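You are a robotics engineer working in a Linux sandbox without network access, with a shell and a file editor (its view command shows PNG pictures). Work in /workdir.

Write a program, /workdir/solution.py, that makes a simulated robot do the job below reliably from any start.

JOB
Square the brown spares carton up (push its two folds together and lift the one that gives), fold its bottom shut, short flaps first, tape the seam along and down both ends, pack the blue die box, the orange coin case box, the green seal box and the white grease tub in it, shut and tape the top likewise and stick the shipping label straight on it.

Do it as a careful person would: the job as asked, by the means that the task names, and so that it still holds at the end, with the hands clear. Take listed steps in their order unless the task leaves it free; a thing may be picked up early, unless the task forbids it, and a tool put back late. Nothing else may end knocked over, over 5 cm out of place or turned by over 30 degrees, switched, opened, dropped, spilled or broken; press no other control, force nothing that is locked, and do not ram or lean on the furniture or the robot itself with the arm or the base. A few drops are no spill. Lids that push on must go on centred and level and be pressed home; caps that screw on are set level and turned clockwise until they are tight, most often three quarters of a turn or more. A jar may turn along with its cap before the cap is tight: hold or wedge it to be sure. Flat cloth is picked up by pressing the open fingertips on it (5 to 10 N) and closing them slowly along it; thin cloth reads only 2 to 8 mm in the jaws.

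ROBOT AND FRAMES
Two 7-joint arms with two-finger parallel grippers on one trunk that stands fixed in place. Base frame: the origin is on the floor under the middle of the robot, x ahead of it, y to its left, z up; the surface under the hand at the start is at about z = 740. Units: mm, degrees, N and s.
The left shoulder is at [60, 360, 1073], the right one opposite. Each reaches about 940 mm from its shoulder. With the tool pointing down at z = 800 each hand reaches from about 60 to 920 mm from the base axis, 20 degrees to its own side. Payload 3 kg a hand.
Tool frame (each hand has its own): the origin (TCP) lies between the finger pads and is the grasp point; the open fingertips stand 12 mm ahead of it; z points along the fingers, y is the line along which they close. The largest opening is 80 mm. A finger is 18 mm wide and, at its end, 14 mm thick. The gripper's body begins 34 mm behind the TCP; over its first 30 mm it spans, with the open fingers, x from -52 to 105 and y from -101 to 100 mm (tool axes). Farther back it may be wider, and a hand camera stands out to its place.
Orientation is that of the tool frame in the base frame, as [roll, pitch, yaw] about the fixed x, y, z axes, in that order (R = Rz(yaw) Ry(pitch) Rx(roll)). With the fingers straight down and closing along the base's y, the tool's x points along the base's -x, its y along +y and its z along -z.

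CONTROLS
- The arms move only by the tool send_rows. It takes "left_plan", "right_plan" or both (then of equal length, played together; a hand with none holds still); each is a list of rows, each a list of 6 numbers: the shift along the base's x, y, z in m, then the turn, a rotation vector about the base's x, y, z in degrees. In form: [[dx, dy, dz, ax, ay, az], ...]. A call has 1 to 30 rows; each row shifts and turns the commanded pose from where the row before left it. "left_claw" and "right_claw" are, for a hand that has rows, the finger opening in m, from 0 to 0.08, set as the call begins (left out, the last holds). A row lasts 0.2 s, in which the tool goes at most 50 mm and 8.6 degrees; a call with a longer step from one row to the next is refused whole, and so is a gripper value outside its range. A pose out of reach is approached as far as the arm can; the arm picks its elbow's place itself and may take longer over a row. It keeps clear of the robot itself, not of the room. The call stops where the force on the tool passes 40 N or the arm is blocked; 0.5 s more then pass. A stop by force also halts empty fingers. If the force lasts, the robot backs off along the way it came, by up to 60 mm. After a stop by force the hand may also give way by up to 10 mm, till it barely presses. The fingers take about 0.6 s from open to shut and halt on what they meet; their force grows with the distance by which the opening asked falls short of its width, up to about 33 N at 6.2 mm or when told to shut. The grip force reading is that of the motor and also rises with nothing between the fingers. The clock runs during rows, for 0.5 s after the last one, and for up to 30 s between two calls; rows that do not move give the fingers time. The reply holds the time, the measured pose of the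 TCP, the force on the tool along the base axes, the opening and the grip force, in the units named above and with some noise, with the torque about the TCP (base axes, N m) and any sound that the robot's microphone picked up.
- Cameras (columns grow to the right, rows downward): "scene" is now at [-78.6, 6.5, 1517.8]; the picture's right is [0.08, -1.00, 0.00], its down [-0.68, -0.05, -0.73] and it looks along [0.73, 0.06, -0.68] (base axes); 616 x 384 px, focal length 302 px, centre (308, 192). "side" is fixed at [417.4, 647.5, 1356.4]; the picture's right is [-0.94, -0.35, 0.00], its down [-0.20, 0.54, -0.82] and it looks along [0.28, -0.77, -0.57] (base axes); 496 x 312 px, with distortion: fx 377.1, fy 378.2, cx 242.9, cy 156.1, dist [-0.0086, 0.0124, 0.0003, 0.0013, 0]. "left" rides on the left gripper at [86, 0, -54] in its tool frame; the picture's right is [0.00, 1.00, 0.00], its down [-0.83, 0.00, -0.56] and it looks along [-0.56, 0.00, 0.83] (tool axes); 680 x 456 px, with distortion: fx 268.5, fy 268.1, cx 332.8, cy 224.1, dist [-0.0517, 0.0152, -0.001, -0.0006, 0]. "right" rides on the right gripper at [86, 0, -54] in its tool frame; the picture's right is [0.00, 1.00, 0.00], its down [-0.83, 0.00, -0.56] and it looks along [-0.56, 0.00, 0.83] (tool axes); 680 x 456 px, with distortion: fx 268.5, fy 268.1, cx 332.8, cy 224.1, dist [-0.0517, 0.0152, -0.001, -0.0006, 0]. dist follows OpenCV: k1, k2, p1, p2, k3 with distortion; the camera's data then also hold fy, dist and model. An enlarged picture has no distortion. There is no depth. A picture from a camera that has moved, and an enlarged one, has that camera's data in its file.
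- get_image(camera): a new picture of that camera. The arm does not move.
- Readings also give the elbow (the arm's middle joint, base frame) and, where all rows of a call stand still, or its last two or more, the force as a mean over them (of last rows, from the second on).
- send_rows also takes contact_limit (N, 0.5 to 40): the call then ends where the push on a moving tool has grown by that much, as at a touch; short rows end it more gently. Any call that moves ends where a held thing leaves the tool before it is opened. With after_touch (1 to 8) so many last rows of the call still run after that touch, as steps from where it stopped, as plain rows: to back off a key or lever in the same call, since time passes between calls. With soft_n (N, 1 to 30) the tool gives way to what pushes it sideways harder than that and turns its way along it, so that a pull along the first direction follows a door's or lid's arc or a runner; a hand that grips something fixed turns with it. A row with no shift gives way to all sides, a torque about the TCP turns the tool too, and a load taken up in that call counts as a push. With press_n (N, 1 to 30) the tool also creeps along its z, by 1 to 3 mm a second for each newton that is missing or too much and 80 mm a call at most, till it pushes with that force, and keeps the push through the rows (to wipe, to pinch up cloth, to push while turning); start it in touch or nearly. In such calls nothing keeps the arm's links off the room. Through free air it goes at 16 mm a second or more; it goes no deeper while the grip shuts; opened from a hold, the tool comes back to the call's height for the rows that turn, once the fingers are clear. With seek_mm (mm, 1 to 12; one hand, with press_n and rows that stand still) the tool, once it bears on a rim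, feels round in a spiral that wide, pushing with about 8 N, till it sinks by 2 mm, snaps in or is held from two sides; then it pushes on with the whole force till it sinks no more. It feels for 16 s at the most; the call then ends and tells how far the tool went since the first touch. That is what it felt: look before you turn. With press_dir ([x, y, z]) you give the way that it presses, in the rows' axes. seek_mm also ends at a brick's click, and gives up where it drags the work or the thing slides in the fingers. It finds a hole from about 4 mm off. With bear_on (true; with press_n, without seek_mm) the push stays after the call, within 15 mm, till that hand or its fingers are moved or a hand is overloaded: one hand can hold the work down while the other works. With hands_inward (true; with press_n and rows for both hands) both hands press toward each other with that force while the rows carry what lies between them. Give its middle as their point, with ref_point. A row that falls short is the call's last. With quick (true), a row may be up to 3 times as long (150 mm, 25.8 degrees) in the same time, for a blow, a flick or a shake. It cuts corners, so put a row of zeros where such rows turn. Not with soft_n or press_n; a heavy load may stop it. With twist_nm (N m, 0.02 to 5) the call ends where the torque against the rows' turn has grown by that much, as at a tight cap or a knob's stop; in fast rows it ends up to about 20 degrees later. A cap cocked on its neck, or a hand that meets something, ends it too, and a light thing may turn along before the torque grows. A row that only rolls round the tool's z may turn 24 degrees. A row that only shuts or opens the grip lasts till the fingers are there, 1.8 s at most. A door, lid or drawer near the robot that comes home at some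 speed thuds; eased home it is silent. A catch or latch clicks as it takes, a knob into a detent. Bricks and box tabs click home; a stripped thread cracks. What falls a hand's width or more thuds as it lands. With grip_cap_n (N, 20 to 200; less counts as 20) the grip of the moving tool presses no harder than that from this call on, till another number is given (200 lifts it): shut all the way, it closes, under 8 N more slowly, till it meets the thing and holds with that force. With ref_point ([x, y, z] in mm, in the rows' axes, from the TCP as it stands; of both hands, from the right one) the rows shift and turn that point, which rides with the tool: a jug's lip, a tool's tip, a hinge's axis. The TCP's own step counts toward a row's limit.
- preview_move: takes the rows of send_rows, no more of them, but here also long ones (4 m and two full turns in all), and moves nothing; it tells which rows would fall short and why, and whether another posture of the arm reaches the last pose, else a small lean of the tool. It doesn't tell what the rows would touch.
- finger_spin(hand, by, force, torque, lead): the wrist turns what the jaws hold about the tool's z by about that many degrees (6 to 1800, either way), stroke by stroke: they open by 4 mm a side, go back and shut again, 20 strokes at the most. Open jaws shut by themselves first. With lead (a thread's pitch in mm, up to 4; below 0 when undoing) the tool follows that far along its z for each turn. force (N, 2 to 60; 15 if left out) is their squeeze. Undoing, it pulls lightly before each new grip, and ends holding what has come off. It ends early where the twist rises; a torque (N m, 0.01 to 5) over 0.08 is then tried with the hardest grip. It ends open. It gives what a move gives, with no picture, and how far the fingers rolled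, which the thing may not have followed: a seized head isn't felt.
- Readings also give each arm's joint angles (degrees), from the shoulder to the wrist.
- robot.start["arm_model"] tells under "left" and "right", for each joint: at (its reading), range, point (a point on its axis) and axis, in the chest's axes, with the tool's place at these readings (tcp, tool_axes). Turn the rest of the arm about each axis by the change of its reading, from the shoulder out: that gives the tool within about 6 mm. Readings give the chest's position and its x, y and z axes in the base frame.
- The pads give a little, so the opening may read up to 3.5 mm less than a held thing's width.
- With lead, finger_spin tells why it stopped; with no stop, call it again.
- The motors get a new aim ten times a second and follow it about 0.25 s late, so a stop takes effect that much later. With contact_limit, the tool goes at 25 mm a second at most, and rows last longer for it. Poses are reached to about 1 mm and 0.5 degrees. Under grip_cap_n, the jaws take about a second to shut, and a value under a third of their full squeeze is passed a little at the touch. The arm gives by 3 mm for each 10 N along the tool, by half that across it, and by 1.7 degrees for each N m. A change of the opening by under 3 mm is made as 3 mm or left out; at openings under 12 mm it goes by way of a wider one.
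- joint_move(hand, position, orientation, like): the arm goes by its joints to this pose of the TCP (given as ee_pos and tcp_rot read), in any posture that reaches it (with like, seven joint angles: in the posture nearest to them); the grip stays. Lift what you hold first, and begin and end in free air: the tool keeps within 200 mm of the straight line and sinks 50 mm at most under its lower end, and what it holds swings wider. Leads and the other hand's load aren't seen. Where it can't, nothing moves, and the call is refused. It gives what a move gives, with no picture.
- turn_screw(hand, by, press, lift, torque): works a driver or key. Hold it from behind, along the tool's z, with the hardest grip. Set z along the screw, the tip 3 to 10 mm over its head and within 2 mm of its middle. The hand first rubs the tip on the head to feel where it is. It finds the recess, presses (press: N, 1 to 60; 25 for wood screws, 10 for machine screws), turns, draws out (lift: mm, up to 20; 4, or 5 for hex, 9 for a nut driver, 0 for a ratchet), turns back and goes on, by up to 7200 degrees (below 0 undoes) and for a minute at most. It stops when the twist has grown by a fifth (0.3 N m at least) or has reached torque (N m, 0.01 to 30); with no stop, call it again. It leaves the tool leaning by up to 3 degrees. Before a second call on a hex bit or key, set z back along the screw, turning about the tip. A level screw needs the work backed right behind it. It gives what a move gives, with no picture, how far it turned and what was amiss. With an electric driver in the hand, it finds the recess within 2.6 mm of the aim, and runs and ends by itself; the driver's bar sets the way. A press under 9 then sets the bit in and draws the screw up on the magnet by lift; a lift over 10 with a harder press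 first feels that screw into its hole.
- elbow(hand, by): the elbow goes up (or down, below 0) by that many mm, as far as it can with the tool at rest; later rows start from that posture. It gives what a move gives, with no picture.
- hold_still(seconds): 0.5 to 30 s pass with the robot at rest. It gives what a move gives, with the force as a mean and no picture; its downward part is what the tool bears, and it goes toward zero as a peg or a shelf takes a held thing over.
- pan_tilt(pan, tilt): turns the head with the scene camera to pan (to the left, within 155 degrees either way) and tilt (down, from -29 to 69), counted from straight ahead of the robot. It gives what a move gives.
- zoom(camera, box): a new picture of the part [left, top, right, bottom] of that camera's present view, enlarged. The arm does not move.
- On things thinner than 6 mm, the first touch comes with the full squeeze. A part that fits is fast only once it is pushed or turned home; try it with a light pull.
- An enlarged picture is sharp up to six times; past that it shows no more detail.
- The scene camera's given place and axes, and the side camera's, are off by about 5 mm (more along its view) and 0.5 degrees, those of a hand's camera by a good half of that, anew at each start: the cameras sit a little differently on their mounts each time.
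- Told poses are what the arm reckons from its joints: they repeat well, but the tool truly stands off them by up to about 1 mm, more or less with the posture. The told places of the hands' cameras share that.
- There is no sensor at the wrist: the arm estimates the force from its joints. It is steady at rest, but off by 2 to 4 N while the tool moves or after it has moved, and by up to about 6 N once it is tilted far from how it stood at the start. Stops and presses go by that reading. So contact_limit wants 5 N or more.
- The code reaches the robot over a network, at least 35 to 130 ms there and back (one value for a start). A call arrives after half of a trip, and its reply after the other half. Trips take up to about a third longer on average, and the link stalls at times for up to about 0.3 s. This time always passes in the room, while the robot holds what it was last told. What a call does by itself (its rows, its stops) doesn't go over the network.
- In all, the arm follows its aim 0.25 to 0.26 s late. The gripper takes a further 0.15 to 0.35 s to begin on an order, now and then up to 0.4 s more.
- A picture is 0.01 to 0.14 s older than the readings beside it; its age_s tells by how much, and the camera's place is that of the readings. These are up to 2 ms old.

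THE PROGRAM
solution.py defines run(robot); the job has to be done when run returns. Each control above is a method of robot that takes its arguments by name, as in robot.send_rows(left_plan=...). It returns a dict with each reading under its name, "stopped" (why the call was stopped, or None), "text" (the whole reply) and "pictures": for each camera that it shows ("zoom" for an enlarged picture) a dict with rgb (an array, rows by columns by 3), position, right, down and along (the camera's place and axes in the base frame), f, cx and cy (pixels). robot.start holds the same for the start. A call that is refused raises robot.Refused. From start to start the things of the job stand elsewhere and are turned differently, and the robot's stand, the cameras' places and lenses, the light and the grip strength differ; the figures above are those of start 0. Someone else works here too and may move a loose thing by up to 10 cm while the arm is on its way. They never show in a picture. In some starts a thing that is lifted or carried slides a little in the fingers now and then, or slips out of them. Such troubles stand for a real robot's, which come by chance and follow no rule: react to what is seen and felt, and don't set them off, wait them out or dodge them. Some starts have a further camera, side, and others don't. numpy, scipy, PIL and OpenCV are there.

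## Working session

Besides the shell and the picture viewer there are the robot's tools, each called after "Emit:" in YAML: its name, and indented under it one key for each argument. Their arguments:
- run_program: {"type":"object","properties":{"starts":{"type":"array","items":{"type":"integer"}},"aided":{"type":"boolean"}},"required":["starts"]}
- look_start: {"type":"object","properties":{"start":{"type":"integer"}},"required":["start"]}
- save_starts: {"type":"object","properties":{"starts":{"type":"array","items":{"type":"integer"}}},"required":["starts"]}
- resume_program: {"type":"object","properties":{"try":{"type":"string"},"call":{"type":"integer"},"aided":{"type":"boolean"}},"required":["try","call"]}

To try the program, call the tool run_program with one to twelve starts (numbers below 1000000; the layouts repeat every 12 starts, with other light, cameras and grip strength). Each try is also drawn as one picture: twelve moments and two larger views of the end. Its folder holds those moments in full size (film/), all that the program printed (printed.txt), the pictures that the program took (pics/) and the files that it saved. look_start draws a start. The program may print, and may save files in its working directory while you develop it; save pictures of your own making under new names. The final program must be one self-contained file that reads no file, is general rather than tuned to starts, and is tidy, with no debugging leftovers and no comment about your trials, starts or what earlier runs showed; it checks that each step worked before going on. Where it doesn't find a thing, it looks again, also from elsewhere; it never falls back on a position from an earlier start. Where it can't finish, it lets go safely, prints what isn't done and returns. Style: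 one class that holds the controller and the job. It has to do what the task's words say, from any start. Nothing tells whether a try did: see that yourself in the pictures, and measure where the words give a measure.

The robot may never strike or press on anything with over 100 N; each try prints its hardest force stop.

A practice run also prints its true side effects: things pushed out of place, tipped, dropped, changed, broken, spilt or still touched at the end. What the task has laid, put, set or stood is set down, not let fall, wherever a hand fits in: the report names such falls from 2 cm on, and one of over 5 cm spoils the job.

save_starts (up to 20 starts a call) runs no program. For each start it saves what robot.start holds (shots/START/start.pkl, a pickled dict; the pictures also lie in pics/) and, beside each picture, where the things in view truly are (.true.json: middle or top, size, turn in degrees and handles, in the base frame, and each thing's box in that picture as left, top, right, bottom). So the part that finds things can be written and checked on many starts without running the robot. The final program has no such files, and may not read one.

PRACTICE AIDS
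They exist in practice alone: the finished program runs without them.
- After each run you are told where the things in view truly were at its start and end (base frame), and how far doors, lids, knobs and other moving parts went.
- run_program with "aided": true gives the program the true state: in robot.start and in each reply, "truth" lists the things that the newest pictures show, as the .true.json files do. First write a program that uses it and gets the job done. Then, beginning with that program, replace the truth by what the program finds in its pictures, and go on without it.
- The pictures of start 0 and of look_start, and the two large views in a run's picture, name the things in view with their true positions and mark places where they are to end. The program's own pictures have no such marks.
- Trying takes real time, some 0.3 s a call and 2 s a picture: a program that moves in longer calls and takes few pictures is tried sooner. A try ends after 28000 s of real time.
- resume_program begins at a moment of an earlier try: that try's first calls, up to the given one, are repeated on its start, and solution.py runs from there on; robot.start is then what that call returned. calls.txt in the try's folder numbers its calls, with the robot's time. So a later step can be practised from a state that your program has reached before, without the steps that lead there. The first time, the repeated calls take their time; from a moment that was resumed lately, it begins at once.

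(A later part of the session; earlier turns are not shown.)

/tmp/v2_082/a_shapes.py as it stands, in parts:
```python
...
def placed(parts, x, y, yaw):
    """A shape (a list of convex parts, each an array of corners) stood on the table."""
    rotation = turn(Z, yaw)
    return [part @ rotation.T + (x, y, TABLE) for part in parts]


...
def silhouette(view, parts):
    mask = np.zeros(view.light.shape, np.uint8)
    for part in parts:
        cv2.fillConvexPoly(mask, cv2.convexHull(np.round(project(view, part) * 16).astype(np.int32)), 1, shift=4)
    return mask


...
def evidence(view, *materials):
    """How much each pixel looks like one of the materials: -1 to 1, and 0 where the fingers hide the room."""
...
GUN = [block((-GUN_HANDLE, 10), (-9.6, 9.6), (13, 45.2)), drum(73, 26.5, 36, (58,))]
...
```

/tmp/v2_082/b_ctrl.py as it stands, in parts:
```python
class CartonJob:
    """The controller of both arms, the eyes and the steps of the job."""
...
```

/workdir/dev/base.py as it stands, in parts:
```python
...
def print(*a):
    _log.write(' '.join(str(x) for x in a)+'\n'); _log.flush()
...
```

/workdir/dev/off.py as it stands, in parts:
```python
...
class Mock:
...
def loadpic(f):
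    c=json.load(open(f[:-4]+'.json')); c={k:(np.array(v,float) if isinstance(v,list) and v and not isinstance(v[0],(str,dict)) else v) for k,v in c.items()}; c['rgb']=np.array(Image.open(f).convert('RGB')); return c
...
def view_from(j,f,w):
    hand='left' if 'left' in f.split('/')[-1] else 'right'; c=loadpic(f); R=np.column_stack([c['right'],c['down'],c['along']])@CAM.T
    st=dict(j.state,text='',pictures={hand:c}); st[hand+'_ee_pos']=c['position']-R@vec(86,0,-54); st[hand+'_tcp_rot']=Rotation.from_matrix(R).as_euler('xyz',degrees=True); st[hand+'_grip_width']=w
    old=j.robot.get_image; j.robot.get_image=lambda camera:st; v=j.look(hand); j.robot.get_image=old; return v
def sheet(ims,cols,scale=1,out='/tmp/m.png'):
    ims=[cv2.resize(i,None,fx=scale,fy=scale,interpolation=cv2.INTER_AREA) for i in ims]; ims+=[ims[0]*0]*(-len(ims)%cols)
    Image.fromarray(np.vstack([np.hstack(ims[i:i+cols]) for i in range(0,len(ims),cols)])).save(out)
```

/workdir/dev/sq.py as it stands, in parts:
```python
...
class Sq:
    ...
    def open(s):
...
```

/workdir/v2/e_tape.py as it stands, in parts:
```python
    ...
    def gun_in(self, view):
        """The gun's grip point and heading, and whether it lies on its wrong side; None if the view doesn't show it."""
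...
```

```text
truly, parts that move: brown spares carton left bottom flap turns from 90 (shut) to 0 (open) degrees: 0 at the start, 0 to 149.2 on the way, 89.7 at the end; brown spares carton front bottom flap turns from 90 (shut) to 0 (open) degrees: 0 at the start, 0 to 90.3 on the way, 90 at the end; brown spares carton left wall turns from 90 (shut) to 0 (open) degrees: 2 at the start, 2 to 133.9 on the way, 87.5 at the end; brown spares carton back bottom flap turns from 90 (shut) to 0 (open) degrees: 0 at the start, 0 to 90.3 on the way, 90 at the end; brown spares carton back wall turns from 90 (shut) to 0 (open) degrees: 178 at the start, 46.1 to 178 on the way, 92.5 at the end; brown spares carton back top flap turns from 90 (shut) to 0 (open) degrees: 0 at the start, -129.1 to 90.3 on the way, 90.2 at the end; brown spares carton front top flap turns from 90 (shut) to 0 (open) degrees: 0 at the start, -129.8 to 90.3 on the way, 90.2 at the end; brown spares carton left top flap turns from 90 (shut) to 0 (open) degrees: 0 at the start, 0 to 154.6 on the way, 90.4 at the end

start 63: the program ran to its end; ended at 945 s after 414 calls; force stops 0; side effects: none; picture: runs/087_start63/film.png
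truly, at the start (base frame, mm): brown spares carton middle [774.0, -256.0, 742.0], turned -112.0 degrees; blue die box middle [672.0, 71.0, 760.0], turned 82.0 degrees; brown spares carton inside top [732.0, -240.0, 818.0], turned -112.0 degrees; orange coin case box middle [763.0, 204.0, 757.0], turned -12.0 degrees; green seal box middle [591.0, 237.0, 752.0], turned 98.0 degrees; white grease tub middle [649.0, -78.0, 759.0], turned 80.0 degrees; shipping label middle [856.0, -19.0, 815.0], turned -70.0 degrees; brown spares carton back bottom flap middle [636.0, -363.0, 751.0], turned to 0.0 degrees (shut 90.0, open 0.0); brown spares carton front bottom flap middle [691.0, -223.0, 742.0], turned to 0.0 degrees (shut 90.0, open 0.0); brown spares carton right bottom flap middle [627.0, -397.0, 744.0], turned to -0.0 degrees (shut 90.0, open 0.0); brown spares carton left bottom flap middle [708.0, -192.0, 748.0], turned to 0.0 degrees (shut 90.0, open 0.0); brown spares carton back wall middle [719.0, -395.0, 751.0], turned to 178.0 degrees (shut 90.0, open 0.0); brown spares carton right wall middle [706.0, -428.0, 744.0], turned to 2.0 degrees (shut 90.0, open 0.0); brown spares carton left wall middle [787.0, -223.0, 748.0], turned to 2.0 degrees (shut 90.0, open 0.0); label feeder middle [880.0, -10.0, 777.0], turned -70.0 degrees; brown spares carton back top flap middle [801.0, -428.0, 751.0], turned to 0.0 degrees (shut 90.0, open 0.0)
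truly, at the end (base frame, mm): brown spares carton middle [614.0, -289.0, 792.0], turned 169.0 degrees; blue die box middle [619.0, -257.0, 763.0], turned -11.0 degrees; brown spares carton inside top [629.0, -214.0, 748.0], turned 169.0 degrees; orange coin case box middle [630.0, -192.0, 761.0], turned 78.0 degrees; green seal box middle [631.0, -188.0, 791.0], turned 79.0 degrees; white grease tub middle [617.0, -255.0, 802.0], turned -22.0 degrees; shipping label middle [632.0, -179.0, 845.0], turned -99.0 degrees; brown spares carton front top flap middle [622.0, -252.0, 843.0], turned to 90.2 degrees (shut 90.0, open 0.0); brown spares carton right top flap middle [554.0, -198.0, 839.0], turned to 90.1 degrees (shut 90.0, open 0.0); brown spares carton left top flap middle [698.0, -229.0, 838.0], turned to 91.5 degrees (shut 90.0, open 0.0); brown spares carton back top flap middle [630.0, -175.0, 843.0], turned to 90.0 degrees (shut 90.0, open 0.0); brown spares carton right wall middle [516.0, -192.0, 792.0], turned to 87.5 degrees (shut 90.0, open 0.0); brown spares carton front bottom flap middle [622.0, -252.0, 742.0], turned to 89.9 degrees (shut 90.0, open 0.0); brown spares carton left wall middle [736.0, -235.0, 792.0], turned to 87.5 degrees (shut 90.0, open 0.0); brown spares carton right bottom flap middle [554.0, -198.0, 745.0], turned to 89.7 degrees (shut 90.0, open 0.0)
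truly, parts that move: brown spares carton back bottom flap turns from 90 (shut) to 0 (open) degrees: 0 at the start, 0 to 90.4 on the way, 89.9 at the end; brown spares carton front bottom flap turns from 90 (shut) to 0 (open) degrees: 0 at the start, 0 to 90.3 on the way, 89.9 at the end; brown spares carton right bottom flap turns from 90 (shut) to 0 (open) degrees: -0 at the start, -0 to 157.4 on the way, 89.7 at the end; brown spares carton left bottom flap turns from 90 (shut) to 0 (open) degrees: 0 at the start, 0 to 151.3 on the way, 89.7 at the end; brown spares carton back wall turns from 90 (shut) to 0 (open) degrees: 178 at the start, 46.4 to 178 on the way, 92.5 at the end; brown spares carton right wall turns from 90 (shut) to 0 (open) degrees: 2 at the start, 2 to 133.6 on the way, 87.5 at the end; brown spares carton left wall turns from 90 (shut) to 0 (open) degrees: 2 at the start, 2 to 133.6 on the way, 87.5 at the end; brown spares carton back top flap turns from 90 (shut) to 0 (open) degrees: 0 at the start, -127.7 to 90.3 on the way, 90 at the end

start 64: the program ran to its end; ended at 976 s after 410 calls; force stops 0; side effects: none; picture: runs/087_start64/film.png
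truly, at the start (base frame, mm): brown spares carton middle [740.0, -195.0, 742.0], turned -90.0 degrees; blue die box middle [602.0, -34.0, 760.0], turned -86.0 degrees; brown spares carton inside top [695.0, -195.0, 818.0], turned -90.0 degrees; orange coin case box middle [739.0, 206.0, 757.0], turned -27.0 degrees; green seal box middle [602.0, 131.0, 752.0], turned 76.0 degrees; white grease tub middle [848.0, -49.0, 759.0], turned -10.0 degrees; shipping label middle [845.0, 90.0, 815.0], turned -90.0 degrees; brown spares carton front bottom flap middle [651.0, -195.0, 742.0], turned to 0.0 degrees (shut 90.0, open 0.0); brown spares carton left bottom flap middle [655.0, -160.0, 748.0], turned to 0.0 degrees (shut 90.0, open 0.0); brown spares carton back bottom flap middle [651.0, -345.0, 751.0], turned to 0.0 degrees (shut 90.0, open 0.0); brown spares carton right bottom flap middle [655.0, -380.0, 744.0], turned to -0.0 degrees (shut 90.0, open 0.0); brown spares carton left wall middle [740.0, -160.0, 748.0], turned to 2.0 degrees (shut 90.0, open 0.0); brown spares carton back wall middle [740.0, -345.0, 751.0], turned to 178.0 degrees (shut 90.0, open 0.0); label feeder middle [871.0, 90.0, 777.0], turned -90.0 degrees; brown spares carton left top flap middle [825.0, -160.0, 748.0], turned to 0.0 degrees (shut 90.0, open 0.0); brown spares carton front top flap middle [829.0, -195.0, 742.0], turned to 0.0 degrees (shut 90.0, open 0.0)
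truly, at the end (base frame, mm): brown spares carton middle [613.0, -287.0, 792.0], turned 167.0 degrees; blue die box middle [619.0, -257.0, 765.0], turned -12.0 degrees; brown spares carton inside top [630.0, -213.0, 748.0], turned 167.0 degrees; green seal box middle [633.0, -187.0, 791.0], turned 78.0 degrees; white grease tub middle [619.0, -257.0, 804.0], turned -111.0 degrees; shipping label middle [631.0, -178.0, 845.0], turned -103.0 degrees; brown spares carton front top flap middle [621.0, -250.0, 843.0], turned to 90.2 degrees (shut 90.0, open 0.0); brown spares carton right top flap middle [555.0, -194.0, 839.0], turned to 89.9 degrees (shut 90.0, open 0.0); brown spares carton left top flap middle [698.0, -230.0, 838.0], turned to 91.3 degrees (shut 90.0, open 0.0); brown spares carton back top flap middle [632.0, -174.0, 843.0], turned to 90.2 degrees (shut 90.0, open 0.0); brown spares carton right wall middle [518.0, -187.0, 792.0], turned to 87.5 degrees (shut 90.0, open 0.0); red tape gun middle [757.0, -606.0, 769.0], turned 11.0 degrees; brown spares carton front bottom flap middle [621.0, -250.0, 742.0], turned to 90.0 degrees (shut 90.0, open 0.0); brown spares carton left wall middle [736.0, -236.0, 792.0], turned to 87.5 degrees (shut 90.0, open 0.0)
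truly, parts that move: brown spares carton front bottom flap turns from 90 (shut) to 0 (open) degrees: 0 at the start, 0 to 90.3 on the way, 90 at the end; brown spares carton left bottom flap turns from 90 (shut) to 0 (open) degrees: 0 at the start, 0 to 151.2 on the way, 89.7 at the end; brown spares carton back bottom flap turns from 90 (shut) to 0 (open) degrees: 0 at the start, 0 to 90.3 on the way, 90 at the end; brown spares carton right bottom flap turns from 90 (shut) to 0 (open) degrees: -0 at the start, -0 to 159 on the way, 89.7 at the end; brown spares carton left wall turns from 90 (shut) to 0 (open) degrees: 2 at the start, 2 to 133.3 on the way, 87.5 at the end; brown spares carton back wall turns from 90 (shut) to 0 (open) degrees: 178 at the start, 46.7 to 178 on the way, 92.5 at the end; brown spares carton left top flap turns from 90 (shut) to 0 (open) degrees: 0 at the start, 0 to 156 on the way, 91.3 at the end; brown spares carton front top flap turns from 90 (shut) to 0 (open) degrees: 0 at the start, -129.2 to 90.3 on the way, 90.2 at the end

start 65: the program ran to its end; ended at 910 s after 392 calls; force stops 0; side effects: none; picture: runs/087_start65/film.png
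truly, at the start (base frame, mm): brown spares carton middle [687.0, -273.0, 742.0], turned -91.0 degrees; blue die box middle [637.0, -22.0, 760.0], turned 30.0 degrees; brown spares carton inside top [643.0, -273.0, 818.0], turned -91.0 degrees; orange coin case box middle [785.0, 179.0, 757.0], turned -136.0 degrees; green seal box middle [742.0, 63.0, 752.0], turned 88.0 degrees; white grease tub middle [761.0, -83.0, 759.0], turned -122.0 degrees; shipping label middle [873.0, -28.0, 815.0], turned -108.0 degrees; brown spares carton left bottom flap middle [603.0, -237.0, 748.0], turned to 0.0 degrees (shut 90.0, open 0.0); brown spares carton front bottom flap middle [599.0, -272.0, 742.0], turned to 0.0 degrees (shut 90.0, open 0.0); brown spares carton back bottom flap middle [597.0, -422.0, 751.0], turned to 0.0 degrees (shut 90.0, open 0.0); brown spares carton left wall middle [688.0, -238.0, 748.0], turned to 2.0 degrees (shut 90.0, open 0.0); brown spares carton right bottom flap middle [600.0, -457.0, 744.0], turned to -0.0 degrees (shut 90.0, open 0.0); brown spares carton back wall middle [686.0, -423.0, 751.0], turned to 178.0 degrees (shut 90.0, open 0.0); brown spares carton right wall middle [685.0, -458.0, 744.0], turned to 2.0 degrees (shut 90.0, open 0.0); brown spares carton left top flap middle [773.0, -239.0, 748.0], turned to 0.0 degrees (shut 90.0, open 0.0); brown spares carton front top flap middle [776.0, -274.0, 742.0], turned to 0.0 degrees (shut 90.0, open 0.0)
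truly, at the end (base frame, mm): brown spares carton middle [608.0, -288.0, 792.0], turned 167.0 degrees; blue die box middle [614.0, -258.0, 763.0], turned -12.0 degrees; brown spares carton inside top [625.0, -213.0, 748.0], turned 167.0 degrees; orange coin case box middle [627.0, -194.0, 761.0], turned -103.0 degrees; green seal box middle [628.0, -191.0, 791.0], turned 77.0 degrees; white grease tub middle [612.0, -259.0, 802.0], turned -121.0 degrees; shipping label middle [630.0, -177.0, 845.0], turned -102.0 degrees; brown spares carton front top flap middle [617.0, -251.0, 843.0], turned to 90.2 degrees (shut 90.0, open 0.0); brown spares carton right top flap middle [550.0, -194.0, 839.0], turned to 89.9 degrees (shut 90.0, open 0.0); brown spares carton left top flap middle [694.0, -230.0, 838.0], turned to 91.9 degrees (shut 90.0, open 0.0); red tape gun middle [737.0, -604.0, 769.0], turned 12.0 degrees; brown spares carton back top flap middle [627.0, -174.0, 843.0], turned to 90.2 degrees (shut 90.0, open 0.0); brown spares carton right wall middle [513.0, -187.0, 792.0], turned to 87.5 degrees (shut 90.0, open 0.0); brown spares carton front bottom flap middle [617.0, -251.0, 742.0], turned to 90.0 degrees (shut 90.0, open 0.0); brown spares carton left wall middle [731.0, -237.0, 792.0], turned to 87.5 degrees (shut 90.0, open 0.0); brown spares carton right bottom flap middle [550.0, -194.0, 745.0], turned to 89.7 degrees (shut 90.0, open 0.0)
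truly, parts that move: brown spares carton left bottom flap turns from 90 (shut) to 0 (open) degrees: 0 at the start, 0 to 148.8 on the way, 89.7 at the end; brown spares carton front bottom flap turns from 90 (shut) to 0 (open) degrees: 0 at the start, 0 to 90.3 on the way, 90 at the end; brown spares carton back bottom flap turns from 90 (shut) to 0 (open) degrees: 0 at the start, 0 to 90.3 on the way, 90 at the end; brown spares carton left wall turns from 90 (shut) to 0 (open) degrees: 2 at the start, 2 to 133.5 on the way, 87.5 at the end; brown spares carton right bottom flap turns from 90 (shut) to 0 (open) degrees: -0 at the start, -0 to 156.8 on the way, 89.7 at the end; brown spares carton back wall turns from 90 (shut) to 0 (open) degrees: 178 at the start, 46.5 to 178 on the way, 92.5 at the end; brown spares carton right wall turns from 90 (shut) to 0 (open) degrees: 2 at the start, 2 to 133.5 on the way, 87.5 at the end; brown spares carton left top flap turns from 90 (shut) to 0 (open) degrees: 0 at the start, 0 to 156.6 on the way, 91.9 at the end

start 66: the program ran to its end; ended at 868 s after 371 calls; force stops 0; side effects: none; picture: runs/087_start66/film.png
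truly, at the start (base frame, mm): brown spares carton middle [740.0, -195.0, 742.0], turned -90.0 degrees; blue die box middle [631.0, 43.0, 760.0], turned 98.0 degrees; brown spares carton inside top [695.0, -195.0, 818.0], turned -90.0 degrees; orange coin case box middle [756.0, 55.0, 757.0], turned -59.0 degrees; green seal box middle [618.0, 190.0, 752.0], turned 16.0 degrees; white grease tub middle [783.0, -30.0, 759.0], turned 105.0 degrees; shipping label middle [845.0, 90.0, 815.0], turned -90.0 degrees; brown spares carton back bottom flap middle [651.0, -345.0, 751.0], turned to 0.0 degrees (shut 90.0, open 0.0); brown spares carton right bottom flap middle [655.0, -380.0, 744.0], turned to -0.0 degrees (shut 90.0, open 0.0); label feeder middle [871.0, 90.0, 777.0], turned -90.0 degrees; brown spares carton back wall middle [740.0, -345.0, 751.0], turned to 178.0 degrees (shut 90.0, open 0.0); brown spares carton right wall middle [740.0, -380.0, 744.0], turned to 2.0 degrees (shut 90.0, open 0.0); brown spares carton front bottom flap middle [651.0, -195.0, 742.0], turned to 0.0 degrees (shut 90.0, open 0.0); brown spares carton left bottom flap middle [655.0, -160.0, 748.0], turned to 0.0 degrees (shut 90.0, open 0.0); brown spares carton back top flap middle [829.0, -345.0, 751.0], turned to 0.0 degrees (shut 90.0, open 0.0); brown spares carton right top flap middle [825.0, -380.0, 744.0], turned to -0.0 degrees (shut 90.0, open 0.0)
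truly, at the end (base frame, mm): brown spares carton middle [632.0, -188.0, 792.0], turned 167.0 degrees; blue die box middle [637.0, -158.0, 765.0], turned 166.0 degrees; brown spares carton inside top [649.0, -113.0, 748.0], turned 167.0 degrees; orange coin case box middle [650.0, -93.0, 761.0], turned -104.0 degrees; green seal box middle [650.0, -89.0, 791.0], turned 76.0 degrees; white grease tub middle [638.0, -159.0, 804.0], turned -90.0 degrees; shipping label middle [653.0, -77.0, 845.0], turned -101.0 degrees; red tape gun middle [755.0, -607.0, 769.0], turned 11.0 degrees; brown spares carton front top flap middle [640.0, -151.0, 843.0], turned to 90.2 degrees (shut 90.0, open 0.0); brown spares carton back top flap middle [652.0, -74.0, 843.0], turned to 90.2 degrees (shut 90.0, open 0.0); brown spares carton right top flap middle [574.0, -94.0, 839.0], turned to 90.5 degrees (shut 90.0, open 0.0); brown spares carton back wall middle [660.0, -37.0, 792.0], turned to 92.5 degrees (shut 90.0, open 0.0)
truly, parts that move: brown spares carton back bottom flap turns from 90 (shut) to 0 (open) degrees: 0 at the start, 0 to 90.3 on the way, 90 at the end; brown spares carton right bottom flap turns from 90 (shut) to 0 (open) degrees: -0 at the start, -0 to 154.3 on the way, 89.7 at the end; brown spares carton back wall turns from 90 (shut) to 0 (open) degrees: 178 at the start, 46.6 to 178 on the way, 92.5 at the end; brown spares carton right wall turns from 90 (shut) to 0 (open) degrees: 2 at the start, 2 to 133.4 on the way, 87.5 at the end; brown spares carton front bottom flap turns from 90 (shut) to 0 (open) degrees: 0 at the start, 0 to 90.3 on the way, 90 at the end; brown spares carton left bottom flap turns from 90 (shut) to 0 (open) degrees: 0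 at the start, 0 to 152.3 on the way, 89.7 at the end; brown spares carton back top flap turns from 90 (shut) to 0 (open) degrees: 0 at the start, -134 to 90.3 on the way, 90.2 at the end; brown spares carton right top flap turns from 90 (shut) to 0 (open) degrees: -0 at the start, -0 to 154.7 on the way, 90.5 at the end

start 67: the program ran to its end; ended at 850 s after 367 calls; force stops 0; side effects: none; picture: runs/087_start67/film.png
truly, at the start (base frame, mm): brown spares carton middle [697.0, -230.0, 742.0], turned -100.0 degrees; blue die box middle [628.0, -48.0, 760.0], turned -16.0 degrees; brown spares carton inside top [654.0, -222.0, 818.0], turned -100.0 degrees; orange coin case box middle [638.0, 75.0, 757.0], turned -170.0 degrees; green seal box middle [721.0, 201.0, 752.0], turned 88.0 degrees; white grease tub middle [757.0, 55.0, 759.0], turned 48.0 degrees; shipping label middle [855.0, 32.0, 815.0], turned -87.0 degrees; brown spares carton back bottom flap middle [583.0, -361.0, 751.0], turned to 0.0 degrees (shut 90.0, open 0.0); brown spares carton front bottom flap middle [610.0, -214.0, 742.0], turned to 0.0 degrees (shut 90.0, open 0.0); brown spares carton left bottom flap middle [620.0, -180.0, 748.0], turned to 0.0 degrees (shut 90.0, open 0.0); brown spares carton right bottom flap middle [581.0, -396.0, 744.0], turned to -0.0 degrees (shut 90.0, open 0.0); brown spares carton back wall middle [671.0, -377.0, 751.0], turned to 178.0 degrees (shut 90.0, open 0.0); brown spares carton left wall middle [704.0, -195.0, 748.0], turned to 2.0 degrees (shut 90.0, open 0.0); brown spares carton right wall middle [665.0, -412.0, 744.0], turned to 2.0 degrees (shut 90.0, open 0.0); label feeder middle [881.0, 34.0,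 777.0], turned -87.0 degrees; brown spares carton back top flap middle [758.0, -393.0, 751.0], turned to 0.0 degrees (shut 90.0, open 0.0)
truly, at the end (base frame, mm): brown spares carton middle [614.0, -288.0, 792.0], turned 168.0 degrees; blue die box middle [620.0, -257.0, 765.0], turned -13.0 degrees; brown spares carton inside top [630.0, -213.0, 748.0], turned 168.0 degrees; orange coin case box middle [630.0, -192.0, 761.0], turned -101.0 degrees; green seal box middle [631.0, -188.0, 791.0], turned 79.0 degrees; white grease tub middle [620.0, -257.0, 804.0], turned -39.0 degrees; shipping label middle [629.0, -180.0, 845.0], turned -101.0 degrees; brown spares carton front top flap middle [622.0, -251.0, 843.0], turned to 90.2 degrees (shut 90.0, open 0.0); brown spares carton right top flap middle [555.0, -196.0, 839.0], turned to 89.9 degrees (shut 90.0, open 0.0); brown spares carton left top flap middle [698.0, -229.0, 839.0], turned to 89.9 degrees (shut 90.0, open 0.0); brown spares carton back top flap middle [631.0, -174.0, 843.0], turned to 90.2 degrees (shut 90.0, open 0.0); brown spares carton right wall middle [517.0, -189.0, 792.0], turned to 87.5 degrees (shut 90.0, open 0.0); brown spares carton front bottom flap middle [622.0, -251.0, 742.0], turned to 90.0 degrees (shut 90.0, open 0.0); red tape gun middle [780.0, -594.0, 769.0], turned 16.0 degrees; brown spares carton left wall middle [736.0, -236.0, 792.0], turned to 87.5 degrees (shut 90.0, open 0.0); brown spares carton right bottom flap middle [555.0, -196.0, 745.0], turned to 89.7 degrees (shut 90.0, open 0.0)
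truly, parts that move: brown spares carton back bottom flap turns from 90 (shut) to 0 (open) degrees: 0 at the start, 0 to 90.3 on the way, 90 at the end; brown spares carton front bottom flap turns from 90 (shut) to 0 (open) degrees: 0 at the start, -0.1 to 90.3 on the way, 90 at the end; brown spares carton left bottom flap turns from 90 (shut) to 0 (open) degrees: 0 at the start, 0 to 150.5 on the way, 89.7 at the end; brown spares carton right bottom flap turns from 90 (shut) to 0 (open) degrees: -0 at the start, -0 to 158 on the way, 89.7 at the end; brown spares carton back wall turns from 90 (shut) to 0 (open) degrees: 178 at the start, 46.2 to 178 on the way, 92.5 at the end; brown spares carton left wall turns from 90 (shut) to 0 (open) degrees: 2 at the start, 2 to 133.8 on the way, 87.5 at the end; brown spares carton right wall turns from 90 (shut) to 0 (open) degrees: 2 at the start, 2 to 133.8 on the way, 87.5 at the end; brown spares carton back top flap turns from 90 (shut) to 0 (open) degrees: 0 at the start, -129.6 to 90.3 on the way, 90.2 at the end

start 68: the program ran to its end; ended at 838 s after 362 calls; force stops 0; side effects: none; picture: runs/087_start68/film.png
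truly, at the start (base frame, mm): brown spares carton middle [696.0, -210.0, 742.0], turned -94.0 degrees; blue die box middle [684.0, -40.0, 760.0], turned -161.0 degrees; brown spares carton inside top [651.0, -207.0, 818.0], turned -94.0 degrees; orange coin case box middle [696.0, 220.0, 757.0], turned 128.0 degrees; green seal box middle [714.0, 88.0, 752.0], turned 151.0 degrees; white grease tub middle [877.0, -55.0, 759.0], turned -67.0 degrees; shipping label middle [838.0, 151.0, 815.0], turned -87.0 degrees; brown spares carton front bottom flap middle [607.0, -204.0, 742.0], turned to 0.0 degrees (shut 90.0, open 0.0); brown spares carton left bottom flap middle [614.0, -169.0, 748.0], turned to 0.0 degrees (shut 90.0, open 0.0); brown spares carton back bottom flap middle [597.0, -354.0, 751.0], turned to 0.0 degrees (shut 90.0, open 0.0); brown spares carton left wall middle [698.0, -175.0, 748.0], turned to 2.0 degrees (shut 90.0, open 0.0); brown spares carton back wall middle [685.0, -360.0, 751.0], turned to 178.0 degrees (shut 90.0, open 0.0); brown spares carton left top flap middle [783.0, -181.0, 748.0], turned to 0.0 degrees (shut 90.0, open 0.0); brown spares carton front top flap middle [784.0, -217.0, 742.0], turned to 0.0 degrees (shut 90.0, open 0.0); brown spares carton back top flap middle [774.0, -366.0, 751.0], turned to 0.0 degrees (shut 90.0, open 0.0); label feeder middle [864.0, 152.0, 777.0], turned -87.0 degrees
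truly, at the end (base frame, mm): brown spares carton middle [626.0, -184.0, 792.0], turned 168.0 degrees; blue die box middle [631.0, -152.0, 765.0], turned 169.0 degrees; brown spares carton inside top [642.0, -108.0, 748.0], turned 168.0 degrees; orange coin case box middle [642.0, -88.0, 761.0], turned 78.0 degrees; green seal box middle [644.0, -83.0, 791.0], turned -101.0 degrees; white grease tub middle [632.0, -152.0, 804.0], turned -168.0 degrees; shipping label middle [645.0, -72.0, 845.0], turned -100.0 degrees; red tape gun middle [758.0, -566.0, 769.0], turned -3.0 degrees; brown spares carton back top flap middle [643.0, -69.0, 843.0], turned to 90.2 degrees (shut 90.0, open 0.0); brown spares carton front top flap middle [634.0, -146.0, 843.0], turned to 90.2 degrees (shut 90.0, open 0.0); brown spares carton right top flap middle [567.0, -91.0, 838.0], turned to 91.3 degrees (shut 90.0, open 0.0); brown spares carton back wall middle [651.0, -32.0, 792.0], turned to 92.6 degrees (shut 90.0, open 0.0)
truly, parts that move: brown spares carton front bottom flap turns from 90 (shut) to 0 (open) degrees: 0 at the start, 0 to 90.3 on the way, 90 at the end; brown spares carton left bottom flap turns from 90 (shut) to 0 (open) degrees: 0 at the start, 0 to 147.6 on the way, 89.7 at the end; brown spares carton back bottom flap turns from 90 (shut) to 0 (open) degrees: 0 at the start, 0 to 90.3 on the way, 90 at the end; brown spares carton left wall turns from 90 (shut) to 0 (open) degrees: 2 at the start, 2 to 133.5 on the way, 87.4 at the end; brown spares carton back wall turns from 90 (shut) to 0 (open) degrees: 178 at the start, 46.5 to 178 on the way, 92.6 at the end; brown spares carton left top flap turns from 90 (shut) to 0 (open) degrees: 0 at the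 start, 0 to 156.3 on the way, 91.6 at the end; brown spares carton front top flap turns from 90 (shut) to 0 (open) degrees: 0 at the start, -130.3 to 90.4 on the way, 90.2 at the end; brown spares carton back top flap turns from 90 (shut) to 0 (open) degrees: 0 at the start, -129 to 90.3 on the way, 90.2 at the end
```

```bash
cd /workdir; dev/sm 087; rm -f /tmp/m.png
```

```text
57: 5:c+100/100/100/100 9:c+100/100/100/100 L u -1 v 34 angle 0.1  DONE 837
58: 5:c+100/100/100/100 9:c+100/100/100/100 L u 1 v 32 angle -0.7  DONE 922
59: 2:carton>21 5:c+100/100/100/100 9:c+100/100/100/100 L u -0 v 31 angle -0.4  DONE 951
60: 2:cartong0.82 5:gung0.66 5:c+100/100/100/100 9:gung0.63 9:c+100/100/100/100 L u 0 v 34 angle 0.4  DONE 822
61: 1:#32SLIP 4:#147OOR 5:c+100/100/100/100 9:c+100/100/100/100 L u 0 v 33 angle -0.1  DONE 962
62: 5:c+100/100/100/100 9:c+100/100/100/100 L u 2 v 33 angle 0.6  DONE 832
63: 5:c+100/100/100/100 7:#215SLIP in carton orange None  7:orange>213 7:orange>288 9:#353SLIP 9:gun>37 9:gung0.62 9:gun>39 9:c+100/100/100/100 L u 1 v 33 angle 0.3  DONE 945
64: 5:c+100/100/100/100 9:c+100/100/100/100 L u -1 v 32 angle -0.7  DONE 976
65: 1:green>81 5:c+100/100/100/100 9:c+100/100/100/100 L u 2 v 33 angle 0.0  DONE 910
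66: 5:F20@hold_beside_ 5:c+100/100/100/100 9:F24@hold_beside_ 9:c+100/100/100/100 L u -0 v 32 angle 0.6  DONE 868
67: 1:red>54 1:red>48 5:c+100/100/100/100 9:c+100/100/100/100 L u 1 v 31 angle -0.7  DONE 850
68: 5:gung0.64 5:c+100/100/100/100 9:gung0.66 9:c+100/100/100/100 L u 1 v 34 angle 0.5  DONE 838
```

View /workdir/runs/087_start64/film.png

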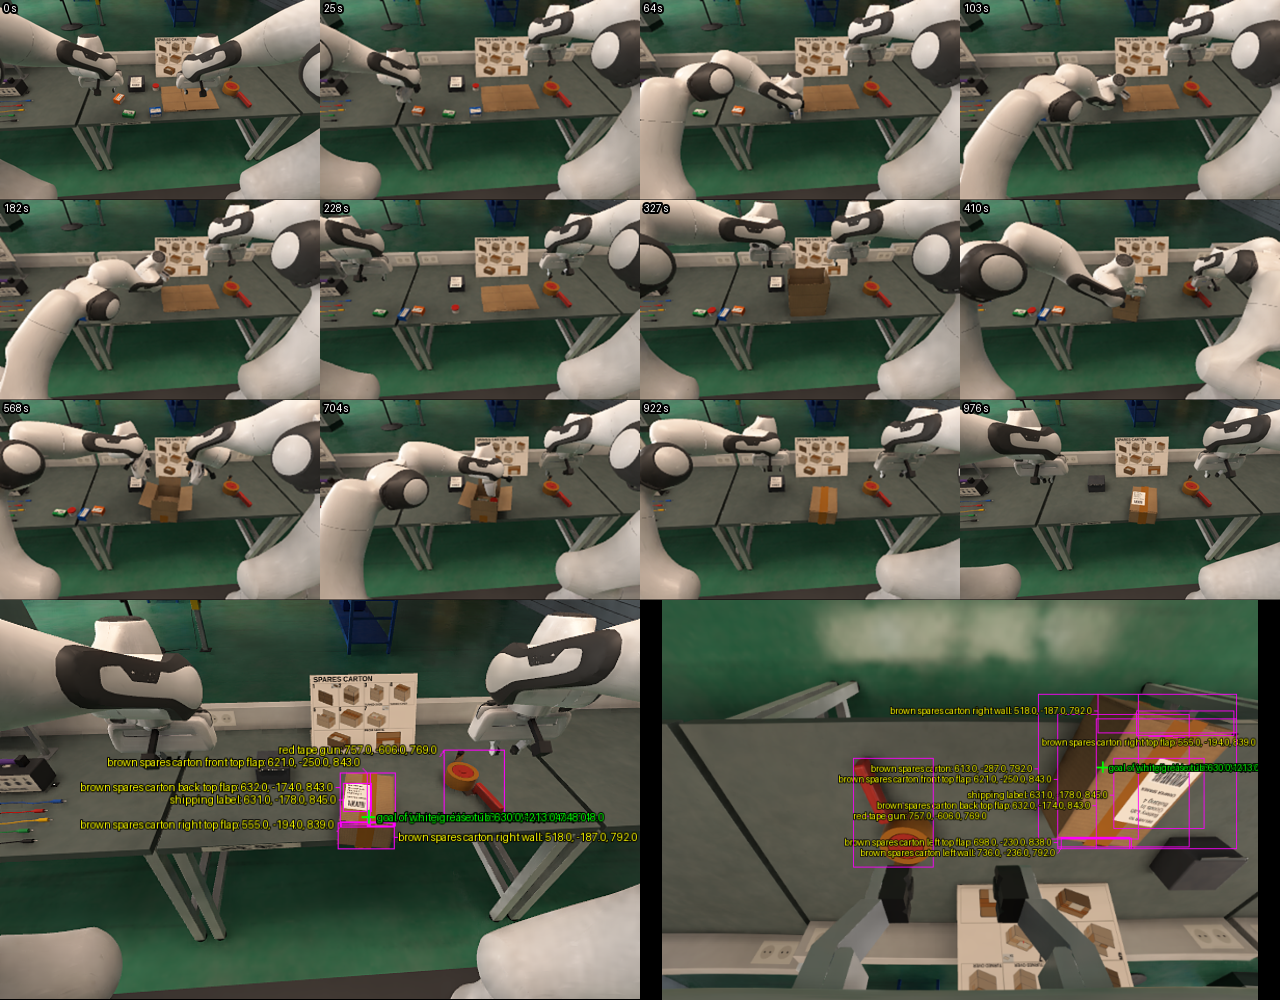

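```bash
cd /workdir; for s in 60 63 68; do echo == $s; grep -n "^  gun" -B1 runs/087_start$s/log.txt | grep -v '^--' | cut -c1-110; done; grep -h "^  gun" runs/08[37]_start*/log.txt | grep -o "g0\.[0-9]*" | sort | uniq -c | tr '\n' ' '
```

```text
== 60
116-#118 256s swing r[ 720 -560  925] w80 
117:  gun [ 840.1 -536.3] 4.5 g0.93
120-#122 261s swing r[ 840 -536  830] w80 
121:  gun [ 835.1 -536.8] 4.4 g0.66 err [-6.7  0.1] 0.4
160-#159 354s swing r[ 720 -536  925] w80 
161:  gun [ 844.3 -534.2] 4.6 g0.93
273-#276 635s swing r[ 720 -534  925] w80 
274:  gun [ 843.9 -534.5] 4.6 g0.93
277-#280 640s swing r[ 844 -534  829] w80 
278:  gun [ 837.7 -535. ] 4.4 g0.63 err [-8.1 -0. ] 0.4
318-#318 736s swing r[ 721 -536  923] w80 
319:  gun [ 845.2 -535.6] 5.0 g0.93
== 63
117-#119 265s swing r[ 720 -560  925] w80 
118:  gun [ 817.1 -608. ] -0.6 g0.93
121-#123 270s swing r[ 818 -608  829] w80 
122:  gun [ 813.3 -608.8] -1.0 g0.83 err [-6.7  1.3] -0.0
162-#160 364s swing r[ 720 -609  926] w80 
163:  gun [ 817.2 -609.5] -0.4 g0.94
314-#317 712s swing r[ 720 -610  926] w80 
315:  gun [ 817.  -609.2] -0.2 g0.94
318-#321 718s swing r[ 817 -610  830] w80 
319:  gun [ 814.4 -610. ] -0.4 g0.87 err [-5.6  1. ] 0.6
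357-#355 810s swing r[ 719 -610  925] w80 
358:  gun [ 824.6 -645.9] 9.3 g0.93
359-#357 811s swing r[ 719 -646  925] w80 
360:  gun [ 823.  -646.1] 9.2 g0.92
363-#361 816s swing r[ 822 -646  830] w80 
364:  gun [ 820.1 -647.2] 8.8 g0.62 err [-6.2 -0.2] -0.2
376-#374 839s swing r[ 721 -608  925] w80 
377:  gun [ 818.4 -608.5] -0.5 g0.93
== 68
131-#133 288s swing r[ 721 -560  926] w80 
132:  gun [ 716.4 -580.6] -3.0 g0.96 err [-4.5 -0.5] 1.0
135-#137 292s swing r[ 717 -581  830] w80 
136:  gun [ 715.1 -579.6] -3.1 g0.64 err [-5.7  0.5] 0.9
176-#174 383s swing r[ 677 -580  925] w80 
177:  gun [ 716.8 -580.9] -2.3 g0.95
289-#291 659s swing r[ 677 -581  924] w80 
290:  gun [ 717.4 -581.1] -2.3 g0.96 err [-2.5 -0. ] 0.7
293-#295 664s swing r[ 718 -581  828] w80 
294:  gun [ 713.5 -580.2] -2.5 g0.66 err [-6.4  0.8] 0.5
333-#331 752s swing r[ 676 -581  924] w80 
334:  gun [ 719.3 -581.9] -2.2 g0.95
      1 g0.62       1 g0.63       1 g0.64       3 g0.66       1 g0.68       1 g0.70       3 g0.72       2 g0.74       3 g0.75       1 g0.76       1 g0.77       4 g0.78       4 g0.79       2 g0.80       1 g0.81       4 g0.82       2 g0.83       2 g0.84       4 g0.85       3 g0.86       5 g0.87       5 g0.88       7 g0.89       7 g0.90      13 g0.91      25 g0.92      54 g0.93      19 g0.94      15 g0.95       4 g0.96 
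```

```bash
cd /workdir; rm -f /tmp/m.png; python3 - <<'E'
exec(open('/workdir/dev/off.py').read())
import re
ims=[]
for s,calls,pl in ((60,(123,281),((835.1,-536.8,4.4),(837.7,-535,4.4))),(63,(362,),((820.1,-647.2,8.8),)),(68,(138,),((715.1,-579.6,-3.1),))):
    fs=sorted(glob.glob(f'/workdir/runs/087_start{s}/pics/*_right.png'))
    for c,p in zip(calls,pl):
        f=min(fs,key=lambda f:abs(int(f.split('/')[-1][:3])-c)); print(f)
        j=CartonJob(Mock(0)); v=view_from(j,f,80)
        e=evidence(v,'red')
        im=np.clip(v.rgb,0,255).astype(np.uint8).copy()
        cs,_=cv2.findContours(silhouette(v,placed(GUN,*p)),cv2.RETR_LIST,cv2.CHAIN_APPROX_NONE); cv2.drawContours(im,cs,-1,(0,255,255),1)
        ims+=[im,np.dstack([((e+1)*127).astype(np.uint8)]*3)]
sheet(ims,4,0.55)
E
```

```text
/workdir/runs/087_start60/pics/126_right.png
/workdir/runs/087_start60/pics/303_right.png
/workdir/runs/087_start63/pics/366_right.png
/workdir/runs/087_start68/pics/134_right.png
```

View /tmp/m.png

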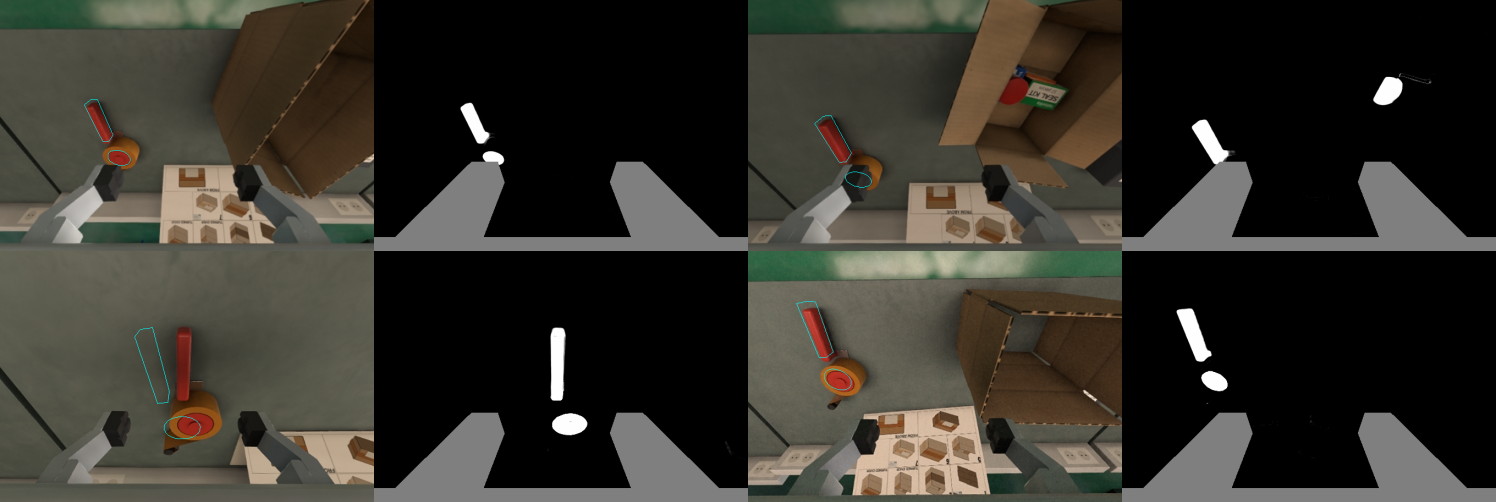

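```bash
cd /workdir; rm -f /tmp/m.png; python3 - <<'E'
exec(open('/workdir/dev/off.py').read())
import re
ims=[]
for s,idx in ((60,(0,1)),(63,(2,)),(68,(0,))):
    fs=[f for f in sorted(glob.glob(f'/workdir/runs/087_start{s}/pics/*_right.png')) if abs(loadpic(f)['position'][2]-884)<6 and loadpic(f)['position'][1]<-450]
    for i in idx:
        f=fs[i]
        j=CartonJob(Mock(0)); j.edge=540; v=view_from(j,f,80)
        r=j.gun_in(v); print(f,r,j.last)
        e=evidence(v,'red')
        im=np.clip(v.rgb,0,255).astype(np.uint8).copy()
        if r:
            cs,_=cv2.findContours(silhouette(v,placed(GUN,*r[0][:2],r[1])),cv2.RETR_LIST,cv2.CHAIN_APPROX_NONE); cv2.drawContours(im,cs,-1,(0,255,255),1)
        ims+=[im,np.dstack([((e+1)*127).astype(np.uint8)]*3)]
sheet(ims,4,0.55)
E
```

```text
Traceback (most recent call last):
  File "<stdin>", line 7, in <module>
IndexError: list index out of range
```

View /tmp/m.png

```text
The path /tmp/m.png does not exist. Please provide a valid path.
```

```bash
cd /workdir; rm -f /tmp/m.png; python3 - <<'E'
exec(open('/workdir/dev/off.py').read())
import re
ims=[]
for s in (60,63,68):
    fs=[f for f in sorted(glob.glob(f'/workdir/runs/087_start{s}/pics/*_right.png')) if abs(loadpic(f)['position'][2]-884)<12 and loadpic(f)['position'][1]<-450]
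    print(s,len(glob.glob(f'/workdir/runs/087_start{s}/pics/*_right.png')),fs)
    for f in fs:
        j=CartonJob(Mock(0)); j.edge=540; v=view_from(j,f,80)
        r=j.gun_in(v); print(f,r,j.last)
        e=evidence(v,'red')
        im=np.clip(v.rgb,0,255).astype(np.uint8).copy()
        if r:
            cs,_=cv2.findContours(silhouette(v,placed(GUN,*r[0][:2],r[1])),cv2.RETR_LIST,cv2.CHAIN_APPROX_NONE); cv2.drawContours(im,cs,-1,(0,255,255),1)
        ims+=[im,np.dstack([((e+1)*127).astype(np.uint8)]*3)]
sheet(ims,4,0.5)
E
```

```text
60 32 ['/workdir/runs/087_start60/pics/153_right.png']
/workdir/runs/087_start60/pics/153_right.png (array([ 831.9, -539.7,  769. ]), np.float64(4.427673715089242), False) 0.71588755
63 39 ['/workdir/runs/087_start63/pics/154_right.png', '/workdir/runs/087_start63/pics/370_right.png', '/workdir/runs/087_start63/pics/412_right.png']
/workdir/runs/087_start63/pics/154_right.png (array([ 803.4, -607.4,  769. ]), np.float64(-0.8276279213940541), False) 0.8933829
/workdir/runs/087_start63/pics/370_right.png (array([ 803.8, -609.1,  769. ]), np.float64(-0.3343873319305146), False) 0.89999807
/workdir/runs/087_start63/pics/412_right.png (array([ 808.7, -647.4,  769. ]), np.float64(9.081884085968227), False) 0.6664468
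68 34 ['/workdir/runs/087_start68/pics/171_right.png', '/workdir/runs/087_start68/pics/344_right.png']
/workdir/runs/087_start68/pics/171_right.png (array([ 712.3, -578. ,  769. ]), np.float64(-2.9730512329017245), False) 0.72208387
/workdir/runs/087_start68/pics/344_right.png (array([ 711.1, -578.4,  769. ]), np.float64(-2.2163154739380673), False) 0.75958705
```

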